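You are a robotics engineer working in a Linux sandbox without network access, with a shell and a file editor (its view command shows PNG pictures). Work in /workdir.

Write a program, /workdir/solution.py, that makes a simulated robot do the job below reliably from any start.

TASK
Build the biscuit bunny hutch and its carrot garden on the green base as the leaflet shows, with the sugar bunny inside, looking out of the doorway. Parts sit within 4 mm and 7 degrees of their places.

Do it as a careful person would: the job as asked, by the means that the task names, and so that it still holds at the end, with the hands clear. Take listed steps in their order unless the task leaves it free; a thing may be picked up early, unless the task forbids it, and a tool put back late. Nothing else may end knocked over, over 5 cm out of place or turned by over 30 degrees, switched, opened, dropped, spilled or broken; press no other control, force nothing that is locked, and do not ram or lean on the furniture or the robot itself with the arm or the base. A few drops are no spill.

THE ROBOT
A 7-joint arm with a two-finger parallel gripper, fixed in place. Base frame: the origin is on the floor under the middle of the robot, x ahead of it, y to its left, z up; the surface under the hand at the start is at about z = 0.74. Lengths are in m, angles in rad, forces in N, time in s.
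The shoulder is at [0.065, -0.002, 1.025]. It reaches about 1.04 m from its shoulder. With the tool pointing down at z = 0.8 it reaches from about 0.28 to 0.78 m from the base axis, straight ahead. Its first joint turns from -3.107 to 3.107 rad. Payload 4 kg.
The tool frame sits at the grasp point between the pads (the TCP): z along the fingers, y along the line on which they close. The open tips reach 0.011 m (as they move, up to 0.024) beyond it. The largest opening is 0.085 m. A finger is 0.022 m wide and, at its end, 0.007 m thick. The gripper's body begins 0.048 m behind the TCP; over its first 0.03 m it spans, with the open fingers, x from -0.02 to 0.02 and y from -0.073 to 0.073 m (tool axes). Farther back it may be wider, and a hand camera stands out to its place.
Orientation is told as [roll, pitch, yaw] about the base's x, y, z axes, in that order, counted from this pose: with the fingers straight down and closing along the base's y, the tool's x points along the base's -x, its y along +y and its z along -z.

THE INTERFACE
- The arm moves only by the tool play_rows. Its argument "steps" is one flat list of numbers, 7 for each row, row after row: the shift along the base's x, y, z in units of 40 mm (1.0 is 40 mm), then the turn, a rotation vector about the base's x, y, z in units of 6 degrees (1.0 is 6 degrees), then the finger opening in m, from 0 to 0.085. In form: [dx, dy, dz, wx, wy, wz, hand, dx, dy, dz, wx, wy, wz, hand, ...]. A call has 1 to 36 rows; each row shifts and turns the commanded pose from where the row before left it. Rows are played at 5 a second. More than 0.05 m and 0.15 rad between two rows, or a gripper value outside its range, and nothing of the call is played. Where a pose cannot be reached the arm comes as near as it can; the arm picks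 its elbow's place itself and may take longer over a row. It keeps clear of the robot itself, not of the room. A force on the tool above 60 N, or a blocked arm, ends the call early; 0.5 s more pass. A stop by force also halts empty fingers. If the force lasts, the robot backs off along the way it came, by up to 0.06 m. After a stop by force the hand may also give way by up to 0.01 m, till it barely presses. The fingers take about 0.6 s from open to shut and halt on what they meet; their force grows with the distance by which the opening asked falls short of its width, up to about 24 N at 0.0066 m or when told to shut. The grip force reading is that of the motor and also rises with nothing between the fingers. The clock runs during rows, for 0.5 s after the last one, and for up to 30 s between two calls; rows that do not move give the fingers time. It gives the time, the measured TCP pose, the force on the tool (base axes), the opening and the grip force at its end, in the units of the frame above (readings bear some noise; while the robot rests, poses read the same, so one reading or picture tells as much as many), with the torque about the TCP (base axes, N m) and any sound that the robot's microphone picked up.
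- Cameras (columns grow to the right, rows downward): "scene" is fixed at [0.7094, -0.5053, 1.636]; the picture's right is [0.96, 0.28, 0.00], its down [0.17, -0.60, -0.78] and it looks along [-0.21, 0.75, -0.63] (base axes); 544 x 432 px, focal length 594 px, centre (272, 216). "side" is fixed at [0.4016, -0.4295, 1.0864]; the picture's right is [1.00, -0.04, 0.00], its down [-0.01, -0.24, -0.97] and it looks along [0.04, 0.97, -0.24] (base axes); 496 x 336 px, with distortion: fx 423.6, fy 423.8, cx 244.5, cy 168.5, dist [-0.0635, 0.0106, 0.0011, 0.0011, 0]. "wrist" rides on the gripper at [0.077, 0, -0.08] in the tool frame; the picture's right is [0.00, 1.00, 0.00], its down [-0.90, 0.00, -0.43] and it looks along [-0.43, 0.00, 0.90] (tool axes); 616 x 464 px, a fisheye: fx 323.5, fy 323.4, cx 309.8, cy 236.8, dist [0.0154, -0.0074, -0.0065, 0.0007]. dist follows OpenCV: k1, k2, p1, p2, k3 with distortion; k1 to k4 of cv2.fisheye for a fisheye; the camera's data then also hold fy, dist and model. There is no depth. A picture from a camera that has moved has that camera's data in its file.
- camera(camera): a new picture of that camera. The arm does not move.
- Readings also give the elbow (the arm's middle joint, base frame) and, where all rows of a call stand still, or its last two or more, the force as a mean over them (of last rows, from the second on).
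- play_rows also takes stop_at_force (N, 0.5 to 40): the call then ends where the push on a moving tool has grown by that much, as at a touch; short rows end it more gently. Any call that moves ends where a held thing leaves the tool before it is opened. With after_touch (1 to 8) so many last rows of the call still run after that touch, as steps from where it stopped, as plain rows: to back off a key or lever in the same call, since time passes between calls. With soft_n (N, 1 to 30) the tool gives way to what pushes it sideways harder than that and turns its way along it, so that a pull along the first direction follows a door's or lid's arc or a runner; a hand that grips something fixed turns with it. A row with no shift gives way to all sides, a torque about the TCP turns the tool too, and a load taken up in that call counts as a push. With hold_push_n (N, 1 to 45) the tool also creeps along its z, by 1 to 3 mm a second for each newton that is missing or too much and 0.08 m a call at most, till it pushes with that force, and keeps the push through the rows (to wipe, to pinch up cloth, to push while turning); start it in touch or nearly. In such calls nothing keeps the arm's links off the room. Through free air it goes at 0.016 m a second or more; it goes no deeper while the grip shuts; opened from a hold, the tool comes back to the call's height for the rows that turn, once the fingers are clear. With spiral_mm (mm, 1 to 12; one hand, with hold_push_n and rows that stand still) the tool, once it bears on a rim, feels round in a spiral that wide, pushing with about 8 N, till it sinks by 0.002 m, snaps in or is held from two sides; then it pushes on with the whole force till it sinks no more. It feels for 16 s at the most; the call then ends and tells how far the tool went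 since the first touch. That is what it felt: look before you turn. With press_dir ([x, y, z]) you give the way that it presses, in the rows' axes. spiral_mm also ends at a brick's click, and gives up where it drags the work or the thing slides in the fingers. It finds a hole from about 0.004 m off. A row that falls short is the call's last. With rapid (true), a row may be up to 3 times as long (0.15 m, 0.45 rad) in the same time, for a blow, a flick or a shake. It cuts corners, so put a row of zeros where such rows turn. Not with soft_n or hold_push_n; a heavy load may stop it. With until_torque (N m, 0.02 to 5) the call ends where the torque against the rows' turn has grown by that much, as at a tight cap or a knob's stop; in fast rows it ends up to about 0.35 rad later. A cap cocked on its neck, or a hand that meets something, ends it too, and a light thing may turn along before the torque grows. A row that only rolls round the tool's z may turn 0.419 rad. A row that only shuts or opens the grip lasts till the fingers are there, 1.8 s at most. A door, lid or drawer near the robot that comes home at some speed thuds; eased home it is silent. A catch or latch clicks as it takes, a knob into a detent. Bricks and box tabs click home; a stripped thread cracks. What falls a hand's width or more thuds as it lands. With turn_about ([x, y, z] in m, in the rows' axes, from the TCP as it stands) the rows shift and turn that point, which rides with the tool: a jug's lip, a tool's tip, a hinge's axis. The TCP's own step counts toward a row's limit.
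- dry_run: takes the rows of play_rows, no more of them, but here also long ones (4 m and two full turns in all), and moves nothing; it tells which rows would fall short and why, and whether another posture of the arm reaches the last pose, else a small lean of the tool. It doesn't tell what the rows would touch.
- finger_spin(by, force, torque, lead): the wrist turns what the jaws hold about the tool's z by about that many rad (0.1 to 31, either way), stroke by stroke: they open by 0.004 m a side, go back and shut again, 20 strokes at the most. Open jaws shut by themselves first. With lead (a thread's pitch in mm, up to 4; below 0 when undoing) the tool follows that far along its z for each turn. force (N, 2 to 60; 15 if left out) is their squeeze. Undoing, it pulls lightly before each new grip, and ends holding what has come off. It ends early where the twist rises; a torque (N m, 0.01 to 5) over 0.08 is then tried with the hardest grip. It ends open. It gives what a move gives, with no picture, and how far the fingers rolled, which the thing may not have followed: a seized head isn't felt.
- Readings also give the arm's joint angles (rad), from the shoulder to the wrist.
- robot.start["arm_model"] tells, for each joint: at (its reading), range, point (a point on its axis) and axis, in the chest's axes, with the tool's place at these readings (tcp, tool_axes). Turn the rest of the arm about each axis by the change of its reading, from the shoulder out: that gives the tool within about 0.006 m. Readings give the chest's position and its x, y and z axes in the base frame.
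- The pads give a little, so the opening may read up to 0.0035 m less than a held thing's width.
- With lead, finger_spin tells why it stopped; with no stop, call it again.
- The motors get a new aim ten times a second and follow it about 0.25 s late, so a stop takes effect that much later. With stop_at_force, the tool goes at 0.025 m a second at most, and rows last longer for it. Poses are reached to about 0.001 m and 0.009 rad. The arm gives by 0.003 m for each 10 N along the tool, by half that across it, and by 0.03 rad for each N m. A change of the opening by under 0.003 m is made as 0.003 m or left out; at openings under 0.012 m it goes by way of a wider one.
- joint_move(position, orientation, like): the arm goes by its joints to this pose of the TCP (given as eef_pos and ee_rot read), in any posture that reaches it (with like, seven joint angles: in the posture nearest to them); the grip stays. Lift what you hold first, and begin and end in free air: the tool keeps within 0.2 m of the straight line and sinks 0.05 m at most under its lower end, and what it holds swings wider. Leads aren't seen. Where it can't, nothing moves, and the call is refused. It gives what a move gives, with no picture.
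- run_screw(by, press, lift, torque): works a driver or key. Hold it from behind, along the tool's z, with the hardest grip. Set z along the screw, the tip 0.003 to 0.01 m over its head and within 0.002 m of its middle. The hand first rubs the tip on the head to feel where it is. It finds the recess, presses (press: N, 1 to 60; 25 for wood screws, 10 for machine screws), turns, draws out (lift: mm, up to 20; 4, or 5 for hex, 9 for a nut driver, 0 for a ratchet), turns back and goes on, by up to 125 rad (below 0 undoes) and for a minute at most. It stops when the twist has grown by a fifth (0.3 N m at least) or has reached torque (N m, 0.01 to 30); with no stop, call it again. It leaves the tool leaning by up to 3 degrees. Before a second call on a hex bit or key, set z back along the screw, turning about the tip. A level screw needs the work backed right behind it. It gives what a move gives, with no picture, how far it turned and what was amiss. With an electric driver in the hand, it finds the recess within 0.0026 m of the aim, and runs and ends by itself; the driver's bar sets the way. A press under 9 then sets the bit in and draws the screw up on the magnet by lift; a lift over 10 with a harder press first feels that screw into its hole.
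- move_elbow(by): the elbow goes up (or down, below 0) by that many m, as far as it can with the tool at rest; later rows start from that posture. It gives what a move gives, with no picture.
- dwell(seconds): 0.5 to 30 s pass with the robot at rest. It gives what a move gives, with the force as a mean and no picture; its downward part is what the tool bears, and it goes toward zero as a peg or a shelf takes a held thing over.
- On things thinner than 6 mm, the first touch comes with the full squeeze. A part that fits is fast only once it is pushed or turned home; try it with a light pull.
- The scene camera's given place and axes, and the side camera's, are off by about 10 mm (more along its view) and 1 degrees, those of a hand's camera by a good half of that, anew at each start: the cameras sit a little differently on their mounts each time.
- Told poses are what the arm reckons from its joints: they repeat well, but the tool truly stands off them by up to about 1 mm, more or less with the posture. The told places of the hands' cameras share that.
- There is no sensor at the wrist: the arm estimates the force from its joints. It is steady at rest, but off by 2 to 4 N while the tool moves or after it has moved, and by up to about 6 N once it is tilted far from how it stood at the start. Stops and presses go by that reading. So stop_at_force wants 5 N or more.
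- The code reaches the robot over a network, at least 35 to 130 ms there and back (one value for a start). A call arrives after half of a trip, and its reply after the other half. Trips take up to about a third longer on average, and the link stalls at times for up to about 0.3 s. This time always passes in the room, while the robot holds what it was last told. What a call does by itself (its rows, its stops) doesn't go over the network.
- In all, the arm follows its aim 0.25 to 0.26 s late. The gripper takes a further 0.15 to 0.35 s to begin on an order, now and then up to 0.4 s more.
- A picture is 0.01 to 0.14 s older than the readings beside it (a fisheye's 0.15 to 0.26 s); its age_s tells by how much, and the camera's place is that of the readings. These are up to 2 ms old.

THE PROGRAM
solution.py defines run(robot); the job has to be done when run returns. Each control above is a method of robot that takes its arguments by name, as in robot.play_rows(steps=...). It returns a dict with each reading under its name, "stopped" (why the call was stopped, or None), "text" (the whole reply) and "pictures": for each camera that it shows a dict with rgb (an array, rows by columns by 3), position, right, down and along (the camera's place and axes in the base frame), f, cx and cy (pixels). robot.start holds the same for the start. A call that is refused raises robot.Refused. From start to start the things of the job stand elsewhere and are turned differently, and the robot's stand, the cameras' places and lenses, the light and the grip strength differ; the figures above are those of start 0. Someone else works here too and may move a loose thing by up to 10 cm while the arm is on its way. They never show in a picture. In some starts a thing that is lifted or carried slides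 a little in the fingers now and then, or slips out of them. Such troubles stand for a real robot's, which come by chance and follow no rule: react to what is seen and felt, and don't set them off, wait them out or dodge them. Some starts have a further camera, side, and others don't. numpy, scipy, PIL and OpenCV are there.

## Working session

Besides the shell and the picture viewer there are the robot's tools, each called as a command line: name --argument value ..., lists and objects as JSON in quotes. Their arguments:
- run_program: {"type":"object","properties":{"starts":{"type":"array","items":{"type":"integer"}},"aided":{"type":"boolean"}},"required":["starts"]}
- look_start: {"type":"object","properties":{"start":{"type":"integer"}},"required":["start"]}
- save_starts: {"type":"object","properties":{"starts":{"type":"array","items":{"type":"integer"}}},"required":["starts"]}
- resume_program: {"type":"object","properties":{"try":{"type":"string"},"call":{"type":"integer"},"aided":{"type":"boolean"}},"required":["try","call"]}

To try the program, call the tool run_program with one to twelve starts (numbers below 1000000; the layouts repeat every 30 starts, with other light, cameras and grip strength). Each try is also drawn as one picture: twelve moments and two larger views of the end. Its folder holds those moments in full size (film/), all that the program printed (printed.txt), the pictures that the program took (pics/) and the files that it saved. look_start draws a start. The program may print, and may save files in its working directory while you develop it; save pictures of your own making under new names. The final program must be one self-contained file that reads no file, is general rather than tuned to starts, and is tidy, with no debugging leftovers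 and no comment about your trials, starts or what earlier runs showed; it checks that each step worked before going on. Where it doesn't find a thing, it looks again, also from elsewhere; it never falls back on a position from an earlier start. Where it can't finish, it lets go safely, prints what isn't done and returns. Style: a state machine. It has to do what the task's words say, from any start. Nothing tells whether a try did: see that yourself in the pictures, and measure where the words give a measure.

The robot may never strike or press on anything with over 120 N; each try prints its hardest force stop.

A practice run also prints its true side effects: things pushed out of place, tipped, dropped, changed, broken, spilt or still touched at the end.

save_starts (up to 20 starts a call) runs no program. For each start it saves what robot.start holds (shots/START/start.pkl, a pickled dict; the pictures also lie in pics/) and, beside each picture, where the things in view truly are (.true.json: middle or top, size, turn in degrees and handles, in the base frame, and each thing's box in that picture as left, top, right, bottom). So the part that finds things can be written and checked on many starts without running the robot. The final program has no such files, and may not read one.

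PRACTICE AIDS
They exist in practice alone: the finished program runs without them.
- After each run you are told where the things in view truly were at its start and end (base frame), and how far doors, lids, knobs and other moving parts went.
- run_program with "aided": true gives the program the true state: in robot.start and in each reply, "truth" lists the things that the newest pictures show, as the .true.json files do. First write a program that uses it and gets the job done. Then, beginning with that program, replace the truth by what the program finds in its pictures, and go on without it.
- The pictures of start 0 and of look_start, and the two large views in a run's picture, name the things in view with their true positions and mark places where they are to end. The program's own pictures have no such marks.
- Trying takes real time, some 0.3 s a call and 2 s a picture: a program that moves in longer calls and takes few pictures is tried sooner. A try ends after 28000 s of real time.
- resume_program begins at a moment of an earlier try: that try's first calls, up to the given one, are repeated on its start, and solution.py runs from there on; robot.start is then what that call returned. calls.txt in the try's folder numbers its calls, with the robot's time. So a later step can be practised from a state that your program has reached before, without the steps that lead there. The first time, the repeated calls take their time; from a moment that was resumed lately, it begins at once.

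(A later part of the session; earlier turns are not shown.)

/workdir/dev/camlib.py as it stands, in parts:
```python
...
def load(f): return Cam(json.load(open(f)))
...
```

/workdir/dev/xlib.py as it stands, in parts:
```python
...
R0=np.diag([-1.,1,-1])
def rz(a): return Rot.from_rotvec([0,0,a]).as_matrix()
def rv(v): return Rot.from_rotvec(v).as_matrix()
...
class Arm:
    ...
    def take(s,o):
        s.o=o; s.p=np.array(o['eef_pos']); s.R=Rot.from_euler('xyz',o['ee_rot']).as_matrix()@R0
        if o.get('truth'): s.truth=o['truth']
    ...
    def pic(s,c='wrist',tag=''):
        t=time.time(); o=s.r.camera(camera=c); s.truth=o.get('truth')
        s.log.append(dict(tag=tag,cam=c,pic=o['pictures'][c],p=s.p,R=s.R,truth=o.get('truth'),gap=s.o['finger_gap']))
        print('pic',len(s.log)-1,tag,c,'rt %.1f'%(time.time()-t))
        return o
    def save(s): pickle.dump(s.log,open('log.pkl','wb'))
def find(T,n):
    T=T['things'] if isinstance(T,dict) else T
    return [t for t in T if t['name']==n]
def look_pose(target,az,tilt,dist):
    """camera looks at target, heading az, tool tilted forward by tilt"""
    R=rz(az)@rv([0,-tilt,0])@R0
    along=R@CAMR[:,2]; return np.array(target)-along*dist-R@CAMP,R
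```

View /workdir/view/a.png

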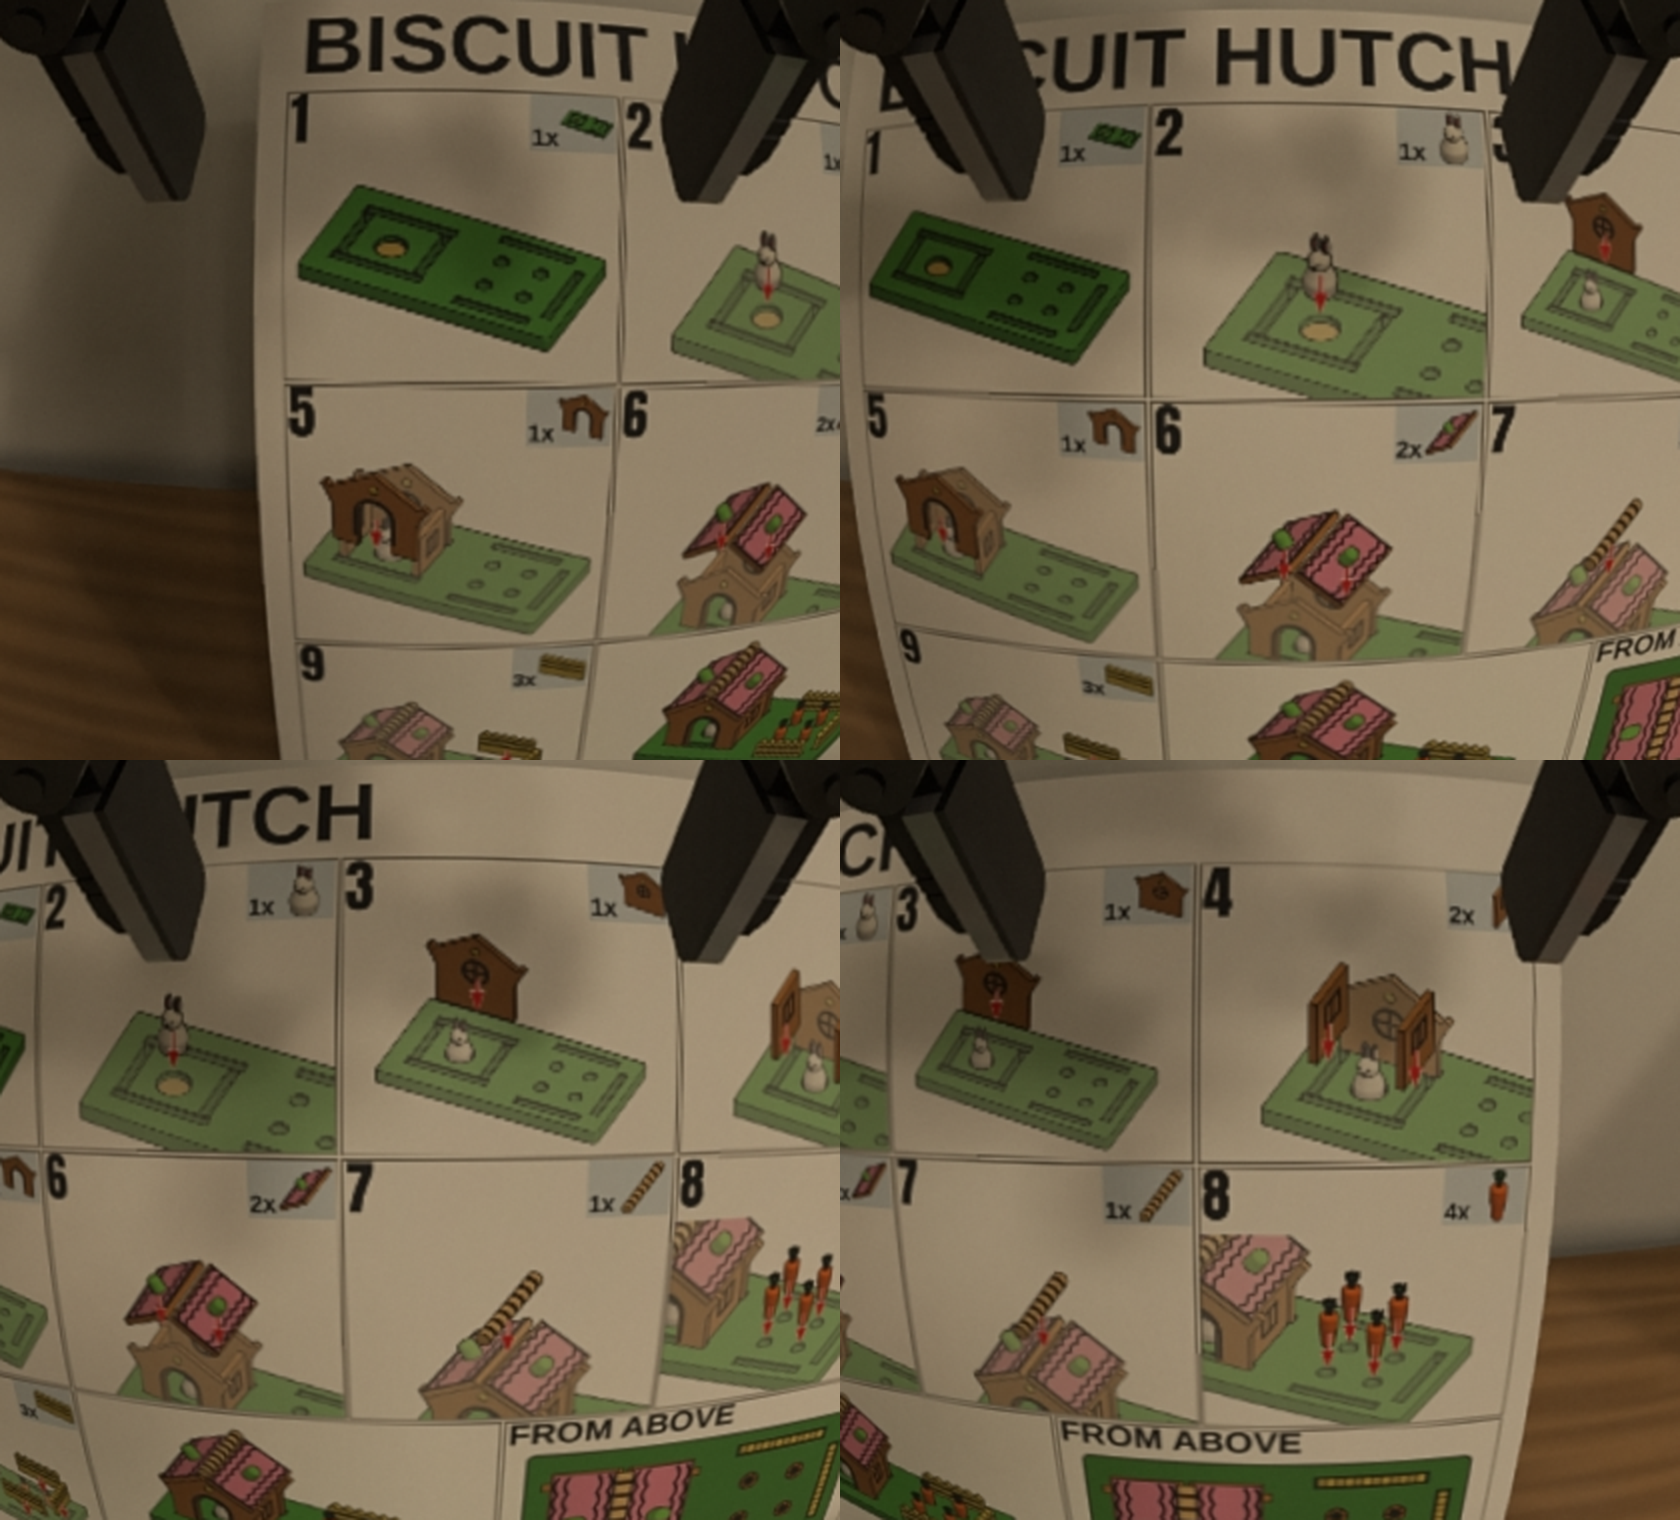

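View /workdir/view/b.png

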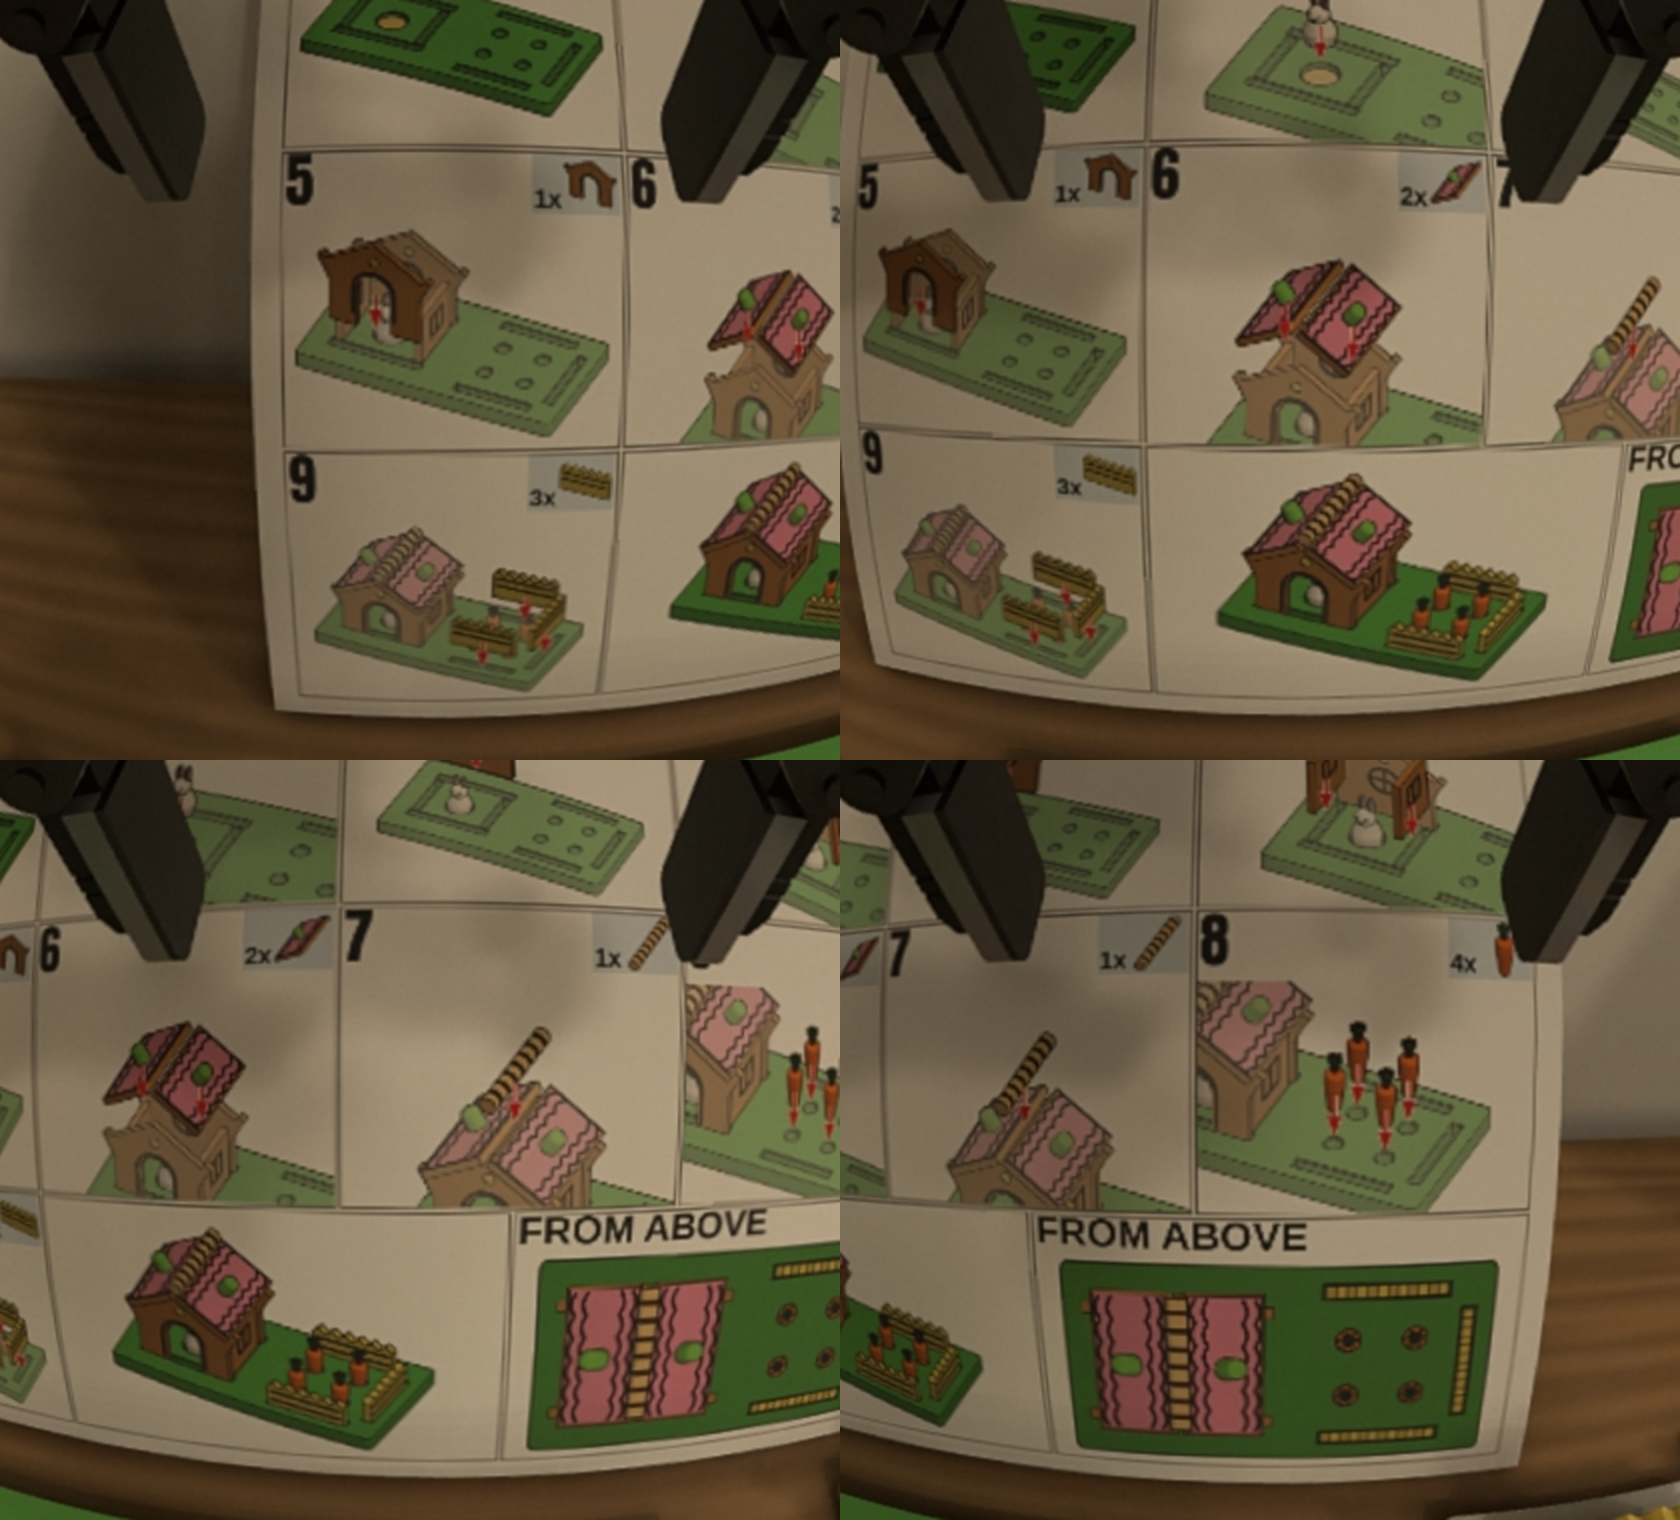

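View /workdir/view/c.png

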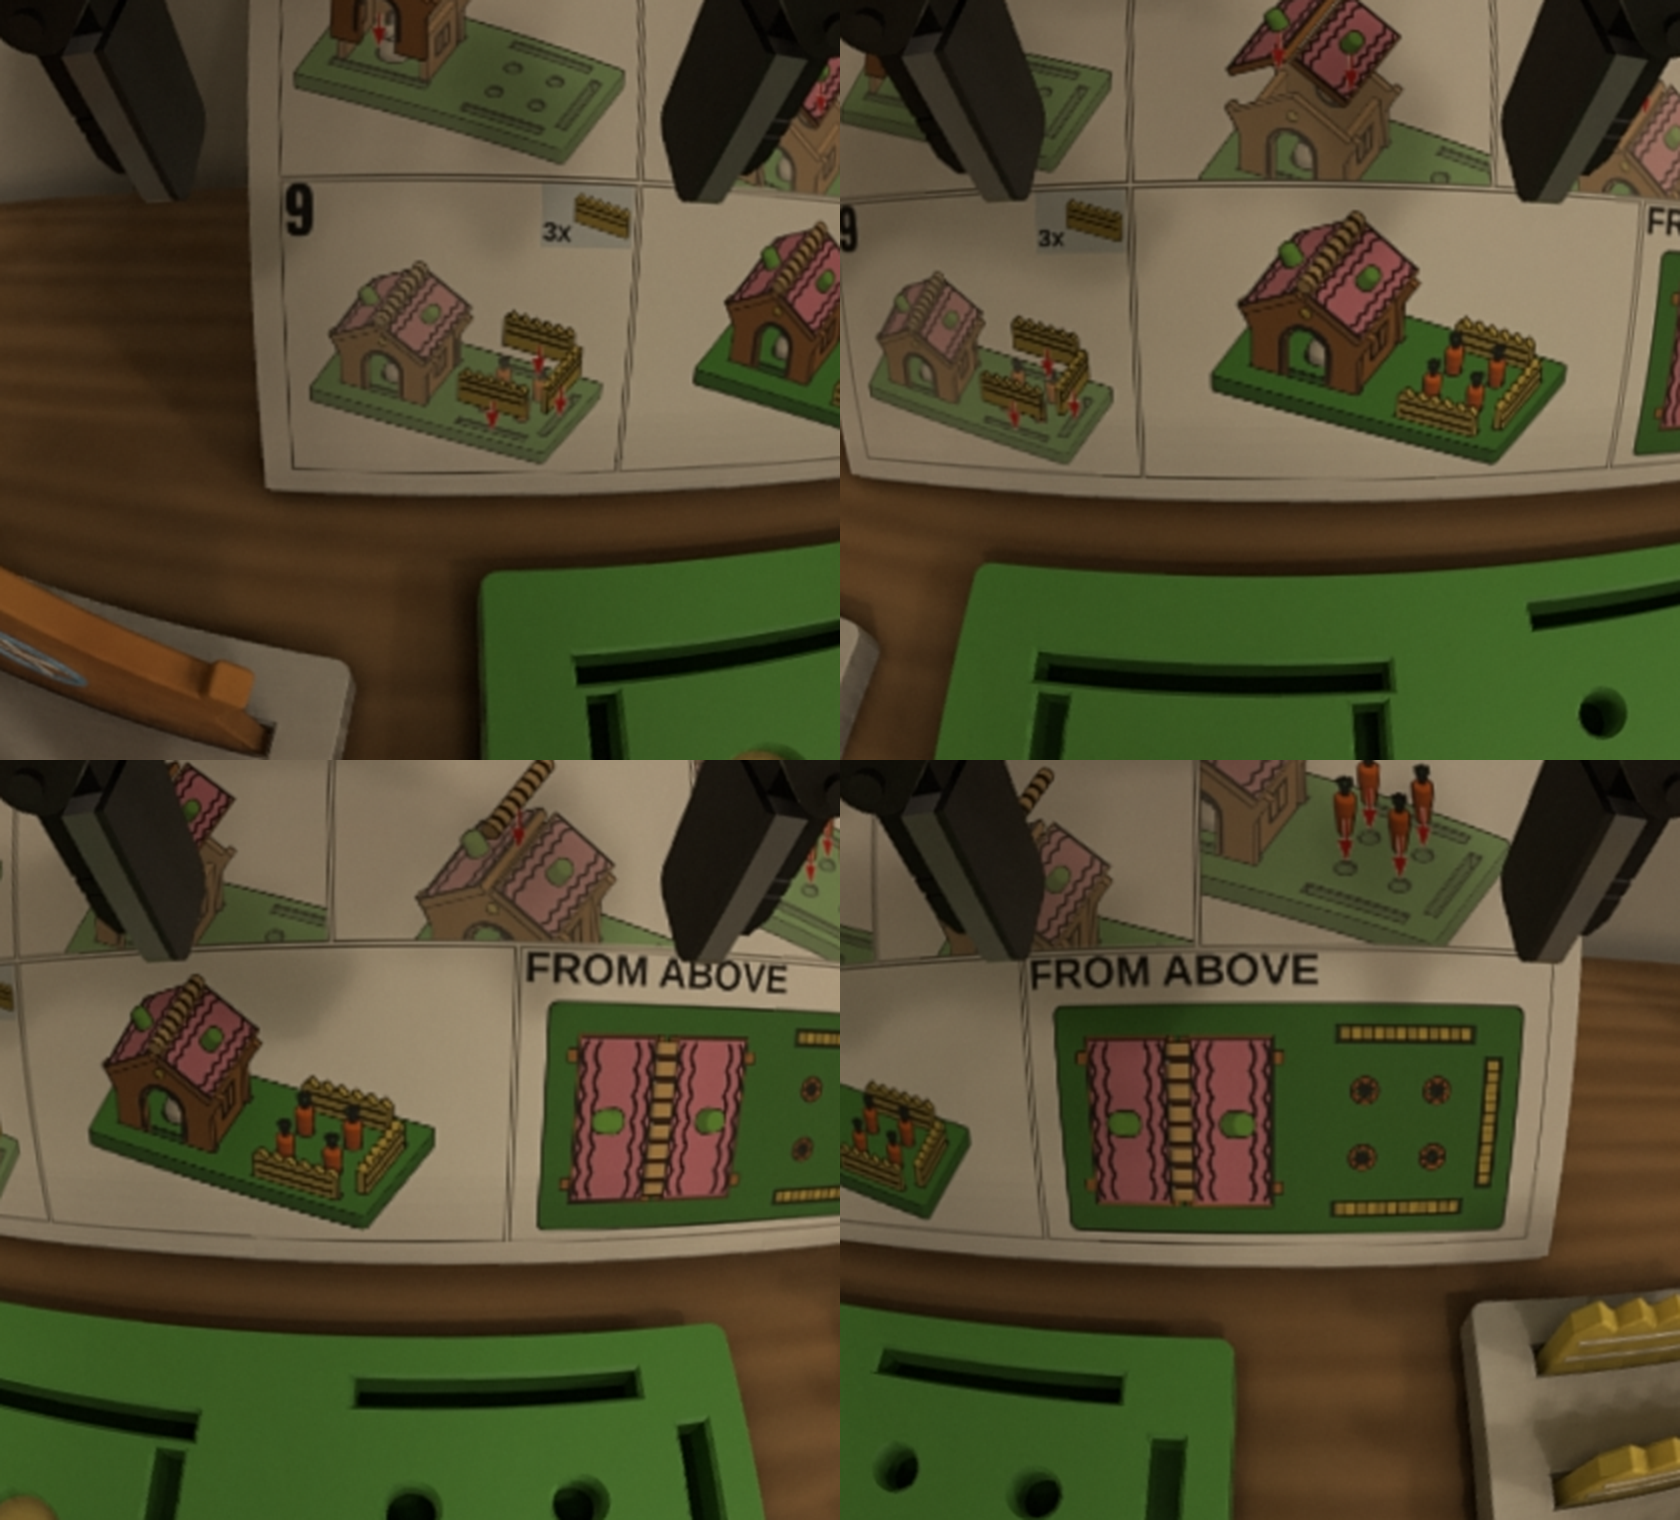

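```bash
cd /workdir; cat >> dev/xlib.py <<'E'
SH=np.array([.06,0,1.025])
def wrap(a): return (a+np.pi)%(2*np.pi)-np.pi
def split(R):
    z=-R[:,2]; ax=np.cross([0,0,1.],z); s=np.linalg.norm(ax); sw=ax/max(s,1e-12)*np.arctan2(s,z[2])
    M=rv(-sw)@R@R0; return sw,np.arctan2(M[1,0],M[0,0])
def wrist_of(p,R): return p-R[:,2]*0.3095
def azim(p,R):
    w=wrist_of(p,R)-SH; return np.arctan2(w[1],w[0])
def reach(p,R): return np.linalg.norm(wrist_of(p,R)-SH)
def rel_yaw(p,R): return wrap(split(R)[1]-azim(p,R)+np.pi)
def fly(a,p,R,g=None,step=0.04,turn=0.13,zsafe=None):
    if g is not None: a.g=g
    s0,y0=split(a.R); s1,y1=split(R)
    r0=rel_yaw(a.p,a.R); q7=a.o['joint angles'][6]; r0+=2*np.pi*round((q7-r0)/(2*np.pi))
    y0=r0-np.pi+azim(a.p,a.R); y1=rel_yaw(p,R)-np.pi+azim(p,R)
    n=max(1,int(np.ceil(max(np.linalg.norm(p-a.p)/step,(abs(y1-y0)+np.linalg.norm(s1-s0))/turn))))
    P=[a.p+(p-a.p)*i/n for i in range(n+1)]; Rs=[rv(s0+(s1-s0)*i/n)@rz(y0+(y1-y0)*i/n)@R0 for i in range(n+1)]
    if zsafe:
        for i in range(n+1): P[i]=P[i]+[0,0,max(0,min(zsafe-P[i][2],0.025*min(i,n-i)))]
    rows=[list((P[i+1]-P[i])/0.04)+list(Rot.from_matrix(Rs[i+1]@Rs[i].T).as_rotvec()/np.radians(6))+[a.g] for i in range(n)]
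    rows+=[[0]*6+[a.g]]
    for i in range(0,len(rows),36):
        o=a.r.play_rows(steps=[float(x) for r in rows[i:i+36] for x in r]); a.take(o)
        if o['stopped']: print('STOP',o['stopped']); break
    print('fly err',((a.p-p)*1000).round(1),np.degrees(Rot.from_matrix(a.R@R.T).as_rotvec()).round(2),'reach %.3f rel %.2f'%(reach(p,R),rel_yaw(p,R)),'q',o['joint angles'])
    return o
E
cat > dev/x2.py <<'E'
def run(robot):
    a=Arm(robot); T=robot.start['truth']
    b=find(T,'garden base')[0]; c=np.array([*b['centre'][:2],0]); yaw=np.radians(b['yaw']); G=rz(yaw); W=lambda *p:c+G@np.array(p)
    az=yaw+np.pi/2; D=np.radians
    print(robot.dry_run(steps=[10,10,0,0,0,0,0.085]))
    def view(t,h,tilt,d,tag,zs=0.9):
        p,R=look_pose(t,h,D(tilt),d)
        if reach(p,R)>0.728 or abs(rel_yaw(p,R))>2.95: print('skip',tag,reach(p,R),rel_yaw(p,R)); return
        fly(a,p,R,step=0.035,zsafe=zs); a.pic(tag=tag)
    for u,h,tilt,d in [(0,-30,0,0.26),(0.06,-45,-10,0.18),(0.06,-90,-20,0.17),(0,-90,0,0.24),(-0.06,-90,-20,0.17),(-0.06,-135,-15,0.2),(0,-180,-20,0.2),(0.06,-200,-20,0.2),(0.06,-270,-20,0.17),(0,-270,0,0.24),(-0.06,-270,-20,0.17),(-0.06,-320,-5,0.17),(0.06,-330,0,0.17)]:
        view(W(u,0,0.756),az+D(h),tilt,d,'base')
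    for nm in ['window gable','doorway gable']:
        g=find(T,nm)[0]; ga=D(g['yaw'])+np.pi/2
        for h,tilt,d in [(-320,20,0.2),(0,25,0.19),(-45,10,0.2),(-90,0,0.2),(-140,0,0.2)]:
            view(np.array(g['centre'])+[0,0,0.015],ga+D(h),tilt,d,nm,0.92)
    g=find(T,'biscuit wall')[1]
    for h,tilt,d in [(-90,0,0.17),(-45,20,0.16),(0,35,0.16)]: view(np.array(g['centre']),ga+D(h),tilt,d,'wall',0.9)
    for g in find(T,'biscuit roof'):
        for h,tilt,d in [(-20,35,0.15),(-90,-20,0.15),(-180,10,0.15)]: view(np.array(g['centre']),az+D(h),tilt,d,'roof')
    g=find(T,'wafer roll')[0]
    for h,tilt,d in [(-180,-20,0.15),(-90,10,0.15)]: view(np.array(g['centre']),az+D(h),tilt,d,'roll')
    g=find(T,'sugar bunny')[0]
    for h,tilt,d in [(-60,35,0.15),(-105,25,0.15),(-150,20,0.15),(-195,20,0.15),(-195,-20,0.16),(-240,20,0.15),(-285,30,0.15),(-330,35,0.15)]: view(np.array(g['centre']),az+D(h),tilt,d,'bunny',0.86)
    g=min(find(T,'marzipan carrot'),key=lambda t:t['centre'][0])
    for h,tilt,d in [(-330,40,0.14),(-270,30,0.14),(-180,-20,0.15),(-90,30,0.14)]: view(np.array(g['centre']),az+D(h),tilt,d,'carrot',0.86)
    g=find(T,'sugar fence')[2]
    for h,tilt,d in [(-90,0,0.17),(-50,20,0.16),(-10,35,0.15)]: view(np.array(g['centre']),az+D(h),tilt,d,'fence',0.88)
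    a.save()
E
cat dev/xlib.py dev/x2.py > solution.py
```

```text
(no output)
```

run_program --starts '[3]' --aided true

```text
start 3: the program crashed; ended at 7 s after 8 calls; force stops 0; side effects: none; picture: runs/006_start3/film.png
truly, at the start (base frame, m): garden base middle [0.4, 0.513, 0.748], turned -45.0 degrees; window gable middle [0.241, 0.659, 0.792], turned -49.0 degrees; doorway gable middle [0.204, 0.626, 0.792], turned -49.0 degrees; biscuit wall middle [0.166, 0.593, 0.774], turned -49.0 degrees; biscuit wall middle [0.128, 0.56, 0.774], turned -49.0 degrees; sugar fence middle [0.59, 0.378, 0.763], turned -45.0 degrees; sugar fence middle [0.564, 0.351, 0.763], turned -45.0 degrees; sugar fence middle [0.537, 0.325, 0.763], turned -45.0 degrees; marzipan carrot middle [0.662, 0.251, 0.763], turned -100.0 degrees; marzipan carrot middle [0.678, 0.34, 0.763], turned 159.0 degrees; marzipan carrot middle [0.302, 0.286, 0.763], turned -171.0 degrees; marzipan carrot middle [0.521, 0.42, 0.763], turned 129.0 degrees; biscuit roof middle [0.227, 0.473, 0.757], turned -45.0 degrees; biscuit roof middle [0.324, 0.401, 0.757], turned 76.0 degrees; wafer roll middle [0.381, 0.257, 0.749], turned 32.0 degrees; sugar bunny middle [0.451, 0.175, 0.765], turned -24.0 degrees
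truly, at the end (base frame, m): garden base middle [0.4, 0.513, 0.748], turned -45.0 degrees; window gable middle [0.241, 0.659, 0.792], turned -49.0 degrees; doorway gable middle [0.204, 0.626, 0.792], turned -49.0 degrees; biscuit wall middle [0.166, 0.593, 0.774], turned -49.0 degrees; biscuit wall middle [0.128, 0.56, 0.774], turned -49.0 degrees; sugar fence middle [0.59, 0.378, 0.763], turned -45.0 degrees; sugar fence middle [0.564, 0.351, 0.763], turned -45.0 degrees; sugar fence middle [0.537, 0.325, 0.763], turned -45.0 degrees; marzipan carrot middle [0.662, 0.251, 0.763], turned -100.0 degrees; marzipan carrot middle [0.678, 0.34, 0.763], turned 159.0 degrees; marzipan carrot middle [0.302, 0.286, 0.763], turned -171.0 degrees; marzipan carrot middle [0.521, 0.42, 0.763], turned 129.0 degrees; biscuit roof middle [0.227, 0.473, 0.757], turned -45.0 degrees; biscuit roof middle [0.324, 0.401, 0.757], turned 76.0 degrees; wafer roll middle [0.381, 0.257, 0.749], turned 32.0 degrees; sugar bunny middle [0.451, 0.175, 0.765], turned -24.0 degrees
_top_z': [0.744, 0.782]}, {'name': 'marzipan carrot', 'centre': [0.662, 0.251, 0.763], 'size': [0.015, 0.015, 0.047], 'yaw': -100.0, 'tilt': 0, 'foot_top_z': [0.74, 0.787]}, {'name': 'marzipan carrot', 'centre': [0.678, 0.34, 0.763], 'size': [0.015, 0.015, 0.047], 'yaw': 159.0, 'tilt': 0, 'foot_top_z': [0.74, 0.787]}, {'name': 'marzipan carrot', 'centre': [0.302, 0.286, 0.763], 'size': [0.015, 0.015, 0.047], 'yaw': -171.0, 'tilt': 0, 'foot_top_z': [0.74, 0.787]}, {'name': 'marzipan carrot', 'centre': [0.521, 0.42, 0.763], 'size': [0.015, 0.015, 0.047], 'yaw': 129.0, 'tilt': 0, 'foot_top_z': [0.74, 0.787]}, {'name': 'biscuit roof', 'centre': [0.227, 0.473, 0.757], 'size': [0.054, 0.098, 0.023], 'yaw': -45.0, 'tilt': 0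, 'foot_top_z': [0.745, 0.768]}, {'name': 'biscuit roof', 'centre': [0.324, 0.401, 0.757], 'size': [0.054, 0.098, 0.023], 'yaw': 76.0, 'tilt': 0, 'foot_top_z': [0.745, 0.768]}, {'name': 'wafer roll', 'centre': [0.381, 0.257, 0.749], 'size': [0.013, 0.09, 0.013], 'yaw': 32.0, 'tilt': 4, 'foot_top_z': [0.74, 0.759]}, {'name': 'sugar bunny', 'centre': [0.451, 0.175, 0.765], 'size': [0.026, 0.026, 0.051], 'yaw': -24.0, 'tilt': 0, 'foot_top_z': [0.74, 0.791]}], 'pictures': {}}
fly err [-0.6  0.4 -0.3] [0.  0.  0.3] reach 0.621 rel 2.38 q [0.869, 0.801, -0.328, 1.133, 0.246, 1.244, 2.227]
pic 0 base wrist rt 1.1
fly err [ 0.4 -0.7 -0. ] [-0.11  0.03 -0.38] reach 0.662 rel 2.33 q [0.688, 1.033, -0.316, 0.901, 0.14, 1.349, 2.227]
pic 1 base wrist rt 0.9
fly err [0.7 0.7 0.1] [-0.   -0.    0.19] reach 0.614 rel 1.69 q [0.541, 0.955, -0.262, 1.166, -0.152, 1.075, 1.735]
pic 2 base wrist rt 1.0
Traceback (most recent call last):
  File "solution.py", line 76, in run
    view(W(u,0,0.756),az+D(h),tilt,d,'base')
    ~~~~^^^^^^^^^^^^^^^^^^^^^^^^^^^^^^^^^^^^
  File "solution.py", line 74, in view
    fly(a,p,R,step=0.035,zsafe=zs); a.pic(tag=tag)
    ~~~^^^^^^^^^^^^^^^^^^^^^^^^^^^
  File "solution.py", line 62, in fly
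    o=a.r.play_rows(steps=[float(x) for r in rows[i:i+36] for x in r]); a.take(o)
Refused: row 1 steps farther than a row can; nothing moved
```

```bash
cd /workdir; head -c 900 runs/006_start3/printed.txt; sed -i 's/0.025\*min(i,n-i)/0.012*min(i,n-i)/' dev/xlib.py; sed -i '/robot.dry_run/d' dev/x2.py; cat dev/xlib.py dev/x2.py > solution.py
```

```text
{'stopped': None, 'text': 'would fall short: row 1 (row 1: joint 6 at its end (1 is at the shoulder); short by 0.345 m and 0.0 rad; no clear posture reaches the last pose from here)', 'would fall short': 'row 1 (row 1: joint 6 at its end (1 is at the shoulder); short by 0.345 m and 0.0 rad; no clear posture reaches the last pose from here)', 'truth': [{'name': 'garden base', 'centre': [0.4, 0.513, 0.748], 'size': [0.256, 0.132, 0.016], 'yaw': -45.0, 'tilt': 0, 'foot_top_z': [0.74, 0.756]}, {'name': 'window gable', 'centre': [0.241, 0.659, 0.792], 'size': [0.113, 0.007, 0.096], 'yaw': -49.0, 'tilt': 0, 'foot_top_z': [0.744, 0.84]}, {'name': 'doorway gable', 'centre': [0.204, 0.626, 0.792], 'size': [0.113, 0.007, 0.096], 'yaw': -49.0, 'tilt': 0, 'foot_top_z': [0.744, 0.84]}, {'name': 'biscuit wall', 'centre': [0.166, 0.593, 0.774], 'size': [0.058, 0.007, 0.06], 'yaw': -49.0, 'tilt': 0, 'fo
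```

run_program --starts '[3]' --aided true

```text
start 3: the program ran to its end; ended at 138 s after 93 calls; force stops 0; side effects: none; picture: runs/007_start3/film.png
truly, at the start (base frame, m): garden base middle [0.4, 0.513, 0.748], turned -45.0 degrees; window gable middle [0.241, 0.659, 0.792], turned -49.0 degrees; doorway gable middle [0.204, 0.626, 0.792], turned -49.0 degrees; biscuit wall middle [0.166, 0.593, 0.774], turned -49.0 degrees; biscuit wall middle [0.128, 0.56, 0.774], turned -49.0 degrees; sugar fence middle [0.59, 0.378, 0.763], turned -45.0 degrees; sugar fence middle [0.564, 0.351, 0.763], turned -45.0 degrees; sugar fence middle [0.537, 0.325, 0.763], turned -45.0 degrees; marzipan carrot middle [0.662, 0.251, 0.763], turned -100.0 degrees; marzipan carrot middle [0.678, 0.34, 0.763], turned 159.0 degrees; marzipan carrot middle [0.302, 0.286, 0.763], turned -171.0 degrees; marzipan carrot middle [0.521, 0.42, 0.763], turned 129.0 degrees; biscuit roof middle [0.227, 0.473, 0.757], turned -45.0 degrees; biscuit roof middle [0.324, 0.401, 0.757], turned 76.0 degrees; wafer roll middle [0.381, 0.257, 0.749], turned 32.0 degrees; sugar bunny middle [0.451, 0.175, 0.765], turned -24.0 degrees
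truly, at the end (base frame, m): garden base middle [0.4, 0.513, 0.748], turned -45.0 degrees; window gable middle [0.241, 0.659, 0.792], turned -49.0 degrees; doorway gable middle [0.204, 0.626, 0.792], turned -49.0 degrees; biscuit wall middle [0.166, 0.593, 0.774], turned -49.0 degrees; biscuit wall middle [0.128, 0.56, 0.774], turned -49.0 degrees; sugar fence middle [0.59, 0.378, 0.763], turned -45.0 degrees; sugar fence middle [0.564, 0.351, 0.763], turned -45.0 degrees; sugar fence middle [0.537, 0.325, 0.763], turned -45.0 degrees; marzipan carrot middle [0.662, 0.251, 0.763], turned -100.0 degrees; marzipan carrot middle [0.678, 0.34, 0.763], turned 159.0 degrees; marzipan carrot middle [0.302, 0.286, 0.763], turned -171.0 degrees; marzipan carrot middle [0.521, 0.42, 0.763], turned 129.0 degrees; biscuit roof middle [0.227, 0.473, 0.757], turned -45.0 degrees; biscuit roof middle [0.324, 0.401, 0.757], turned 76.0 degrees; wafer roll middle [0.381, 0.257, 0.749], turned 32.0 degrees; sugar bunny middle [0.451, 0.175, 0.765], turned -24.0 degrees
 0.3] reach 0.538 rel -0.18 q [0.955, 0.773, -0.019, 1.518, -0.021, 1.019, -0.168]
pic 29 roof wrist rt 0.9
fly err [-0.1 -0.6  0.6] [-0.12  0.05 -0.18] reach 0.283 rel 0.16 q [0.548, 0.506, -0.093, 2.402, 0.075, -0.108, 0.084]
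pic 30 roll wrist rt 0.8
fly err [ 0.3  1.3 -0.6] [-0.18  0.06  0.16] reach 0.418 rel 1.56 q [0.593, 0.627, -0.293, 1.948, 0.569, 0.682, 1.061]
pic 31 roll wrist rt 0.9
fly err [ 0.  -0.4  0.6] [ 0.09  0.32 -0.01] reach 0.305 rel 2.03 q [0.92, 0.572, 0.103, 2.335, 1.693, 0.482, 0.405]
pic 32 bunny wrist rt 0.8
fly err [ 0.6 -0.2 -0.7] [-0.18 -0.34  0.11] reach 0.444 rel 1.34 q [0.681, 0.663, -0.103, 1.871, 0.684, 0.848, 0.806]
pic 33 bunny wrist rt 1.0
fly err [ 0.6 -0.1  0.6] [-0.08  0.13 -0.23] reach 0.515 rel 0.71 q [0.56, 0.747, -0.049, 1.606, 0.291, 1.08, 0.529]
pic 34 bunny wrist rt 0.9
fly err [-0.8 -0.5 -0.3] [ 0.   -0.    0.11] reach 0.548 rel 0.08 q [0.475, 0.801, 0.059, 1.484, -0.009, 1.206, 0.103]
pic 35 bunny wrist rt 0.8
fly err [-0.2 -0.2 -0. ] [-0.28 -0.16 -0.  ] reach 0.307 rel 0.15 q [0.295, 0.442, -0.101, 2.327, -0.094, 0.03, 0.241]
pic 36 bunny wrist rt 1.0
fly err [-0.6  0.3  0.4] [ 0.18 -0.17 -0.3 ] reach 0.528 rel -0.55 q [0.358, 0.763, 0.129, 1.569, -0.29, 1.138, -0.353]
pic 37 bunny wrist rt 0.9
fly err [-0.5 -0.5 -0.4] [0.14 0.14 0.24] reach 0.482 rel -1.10 q [0.164, 0.745, 0.173, 1.74, -0.668, 1.059, -0.611]
pic 38 bunny wrist rt 1.0
fly err [1.1 0.6 0. ] [-0.38  0.1  -0.23] reach 0.343 rel -1.78 q [0.045, 0.607, 0.122, 2.213, -1.349, 0.677, -0.548]
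pic 39 bunny wrist rt 0.8
fly err [ 40.1 -31.6  22.2] [-1.39  0.14 -0.07] reach 0.203 rel -2.23 q [-0.22, 0.628, -0.6, 2.534, -2.41, 0.367, 0.342]
pic 40 carrot wrist rt 0.8
fly err [-0.3 -0.1 -0.1] [-0.04  0.31  0.25] reach 0.400 rel -1.23 q [-0.309, 1.237, -1.375, 1.993, -2.255, -0.913, 0.956]
pic 41 carrot wrist rt 1.0
fly err [0.6 0.7 0.4] [ 0.11  0.12 -0.16] reach 0.251 rel -0.13 q [0.058, 0.972, -1.379, 2.478, -1.433, -1.051, 1.314]
pic 42 carrot wrist rt 0.8
fly err [ 0.3 -0.3 -0.5] [ 0.3   0.16 -0.15] reach 0.424 rel 1.09 q [0.518, 1.412, -1.546, 1.918, -1.752, -2.011, 3.06]
pic 43 carrot wrist rt 1.1
fly err [-241.3  -30.3  -23. ] [-20.75 -21.07  -0.13] reach 0.590 rel 1.77 q [0.513, 1.433, -1.578, 1.918, -1.74, -2.046, 3.058]
pic 44 fence wrist rt 0.9
fly err [-224.4  -34.4  -13.1] [ -3.9   -8.95 -39.99] reach 0.499 rel 2.30 q [0.513, 1.433, -1.576, 1.918, -1.74, -2.046, 3.058]
pic 45 fence wrist rt 0.8
skip fence 0.3808295492233306 -3.12210313608111
```

```bash
cd /workdir; cat > dev/sheet.py <<'E'
import pickle,numpy as np
from PIL import Image,ImageDraw
def sheet(L,ids,f,crop=(0,0,616,464),sc=1,cols=3,gain=1.0,rot=False):
    w,h=int((crop[2]-crop[0])*sc),int((crop[3]-crop[1])*sc)
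    W=Image.new('RGB',(cols*w,h*((len(ids)+cols-1)//cols)))
    for j,i in enumerate(ids):
        im=Image.fromarray(np.clip(L[i]['pic']['rgb']*gain,0,255).astype(np.uint8)).crop(crop).resize((w,h),Image.LANCZOS)
        if rot: im=im.rotate(180)
        ImageDraw.Draw(im).text((3,3),str(i),fill=(255,255,0)); W.paste(im,((j%cols)*w,(j//cols)*h))
    W.save(f)
E
grep -v "^pic" runs/007_start3/printed.txt | cut -c1-150 | head -34; python3 -c "
import sys; sys.path.insert(0,'dev')
from sheet import *
L=pickle.load(open('runs/007_start3/log.pkl','rb')); print([(i,l['tag']) for i,l in enumerate(L)])
sheet(L,[0,1,3,4,8,11],'view/a.png',gain=1.3)
sheet(L,range(13,25),'view/b.png',crop=(160,90,460,380),sc=1.5,cols=4,gain=1.3,rot=True)
"
```

```text
fly err [-0.6  0.6  0. ] [ 0.   0.  -0.1] reach 0.621 rel 2.38 q [0.869, 0.801, -0.328, 1.129, 0.248, 1.246, 2.22]
fly err [ 0.7 -0.5 -0.7] [0.   0.14 0.  ] reach 0.662 rel 2.33 q [0.686, 1.037, -0.319, 0.901, 0.143, 1.347, 2.234]
fly err [-0.1  0.5  0.8] [-0.24 -0.09  0.18] reach 0.614 rel 1.69 q [0.545, 0.953, -0.262, 1.166, -0.148, 1.077, 1.731]
fly err [-0.3  0.3  0.7] [ 0.36 -0.2   0.19] reach 0.646 rel 1.33 q [0.988, 0.866, -0.087, 1.016, 0.07, 1.255, 1.295]
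fly err [ 0.  -0.9  0.7] [0.08 0.08 0.02] reach 0.612 rel 1.49 q [0.724, 0.949, -0.288, 1.185, -0.138, 0.995, 1.539]
fly err [-0.1  1.1 -0.6] [ 0.01  0.39 -0.02] reach 0.561 rel 0.58 q [0.997, 0.754, 0.01, 1.417, -0.223, 0.766, 0.724]
fly err [-0.3 -1.4 -0.3] [-0.07 -0.23  0.05] reach 0.501 rel -0.25 q [1.272, 0.67, 0.367, 1.679, -0.302, 0.497, 0.01]
fly err [-0.3  0.4  0.4] [-0.12  0.26 -0.39] reach 0.505 rel -0.57 q [1.344, 0.71, 0.546, 1.655, -0.325, 0.569, -0.286]
fly err [ 1.2  0.  -0.1] [ 0.08 -0.07  0.37] reach 0.641 rel -1.89 q [1.457, 1.122, 0.922, 1.061, -0.478, 1.271, -1.536]
fly err [-0.5  0.2 -0. ] [-0.08  0.08 -0.3 ] reach 0.636 rel -1.73 q [1.285, 0.934, 0.813, 1.082, -0.639, 1.363, -1.361]
fly err [-0.4 -0.2 -0.6] [-0.05 -0.27  0.16] reach 0.687 rel -2.05 q [1.529, 1.216, 0.901, 0.761, -0.489, 1.482, -1.777]
fly err [0.4 0.4 0. ] [ 0.08  0.11 -0.04] reach 0.674 rel -2.76 q [1.393, 1.157, 0.922, 0.85, -0.771, 1.484, -2.407]
fly err [0.1 0.7 0.7] [ 0.11 -0.03  0.23] reach 0.621 rel -2.72 q [1.299, 1.056, 0.96, 1.168, -0.834, 1.3, -2.229]
skip window gable 0.5606704732360159 -2.999933190300843
fly err [-0.6 -2.5 -0.6] [-0.05  0.21 -0.16] reach 0.566 rel 2.38 q [1.419, 0.735, -0.099, 1.407, 0.545, 0.754, 2.016]
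fly err [ 0.7 -1.1  0.2] [ 0.09 -0.32  0.12] reach 0.697 rel 1.65 q [1.401, 1.021, -0.061, 0.663, 0.234, 1.447, 1.613]
fly err [ 0.1  0.7 -0.1] [-0.02  0.29 -0.22] reach 0.715 rel 0.97 q [1.302, 1.101, -0.038, 0.468, 0.03, 1.576, 0.963]
fly err [ 0.7 -0.7  0.9] [-0.13 -0.1   0.16] reach 0.718 rel 0.11 q [1.314, 1.114, 0.059, 0.433, -0.051, 1.597, 0.127]
skip doorway gable 0.5208869445601896 -3.051848076346852
fly err [-0.9  0.1 -0.9] [-0.13  0.14  0.02] reach 0.532 rel 2.31 q [1.424, 0.681, -0.195, 1.534, 0.675, 0.752, 1.838]
fly err [0.3 0.3 0.3] [-0.11 -0.02  0.08] reach 0.661 rel 1.60 q [1.401, 0.913, -0.168, 0.904, 0.314, 1.346, 1.494]
fly err [ 0.7 -0.  -0.2] [ 0.09  0.08 -0.22] reach 0.675 rel 0.93 q [1.316, 0.941, -0.103, 0.817, 0.082, 1.388, 0.892]
fly err [-0.5  0.7 -0.2] [-0.1   0.13  0.11] reach 0.679 rel 0.07 q [1.375, 0.948, 0.089, 0.792, -0.075, 1.405, 0.105]
fly err [-0.4 -0.3  0.2] [-0.02 -0.24  0.01] reach 0.577 rel 0.84 q [1.377, 0.784, -0.126, 1.353, 0.11, 1.012, 0.763]
fly err [ 0.6 -0.2  0.6] [-0.22 -0.1   0.14] reach 0.580 rel 1.41 q [1.593, 0.843, -0.122, 1.333, 0.496, 1.093, 1.138]
fly err [ 0.2 -0.3 -0. ] [-0.07  0.23  0.03] reach 0.437 rel 2.08 q [1.803, 0.681, 0.044, 1.897, 1.159, 0.541, 1.07]
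fly err [0.6 0.1 0.2] [ 0.34  0.27 -0.12] reach 0.391 rel 1.97 q [1.733, 0.681, 0.188, 2.061, 1.274, 0.456, 0.789]
fly err [-0.6 -0.4  0.2] [-0.19  0.34  0.05] reach 0.465 rel 1.40 q [0.651, 0.764, -0.473, 1.78, -0.04, 0.585, 1.396]
fly err [-1.4  1.3  1.1] [-0.06  0.06  0.18] reach 0.556 rel -0.41 q [1.267, 0.806, 0.131, 1.442, -0.182, 1.07, -0.278]
fly err [-0.1 -0.9 -0.8] [ 0.21 -0.23  0.05] reach 0.330 rel 2.27 q [1.436, 0.627, 0.168, 2.267, 1.97, 0.396, 0.335]
fly err [ 0.8  0.5 -0.1] [-0.07  0.31 -0.22] reach 0.477 rel 1.66 q [0.321, 0.822, -0.604, 1.731, 0.119, 0.702, 1.499]
fly err [ 0.3 -0.1 -0.3] [ 0.1 -0.1  0.3] reach 0.538 rel -0.18 q [0.955, 0.773, -0.019, 1.518, -0.021, 1.019, -0.168]
fly err [-0.1 -0.6  0.6] [-0.12  0.05 -0.18] reach 0.283 rel 0.16 q [0.548, 0.506, -0.093, 2.402, 0.075, -0.108, 0.084]
fly err [ 0.3  1.3 -0.6] [-0.18  0.06  0.16] reach 0.418 rel 1.56 q [0.593, 0.627, -0.293, 1.948, 0.569, 0.682, 1.061]
[(0, 'base'), (1, 'base'), (2, 'base'), (3, 'base'), (4, 'base'), (5, 'base'), (6, 'base'), (7, 'base'), (8, 'base'), (9, 'base'), (10, 'base'), (11, 'base'), (12, 'base'), (13, 'window gable'), (14, 'window gable'), (15, 'window gable'), (16, 'window gable'), (17, 'doorway gable'), (18, 'doorway gable'), (19, 'doorway gable'), (20, 'doorway gable'), (21, 'wall'), (22, 'wall'), (23, 'wall'), (24, 'roof'), (25, 'roof'), (26, 'roof'), (27, 'roof'), (28, 'roof'), (29, 'roof'), (30, 'roll'), (31, 'roll'), (32, 'bunny'), (33, 'bunny'), (34, 'bunny'), (35, 'bunny'), (36, 'bunny'), (37, 'bunny'), (38, 'bunny'), (39, 'bunny'), (40, 'carrot'), (41, 'carrot'), (42, 'carrot'), (43, 'carrot'), (44, 'fence'), (45, 'fence')]
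```

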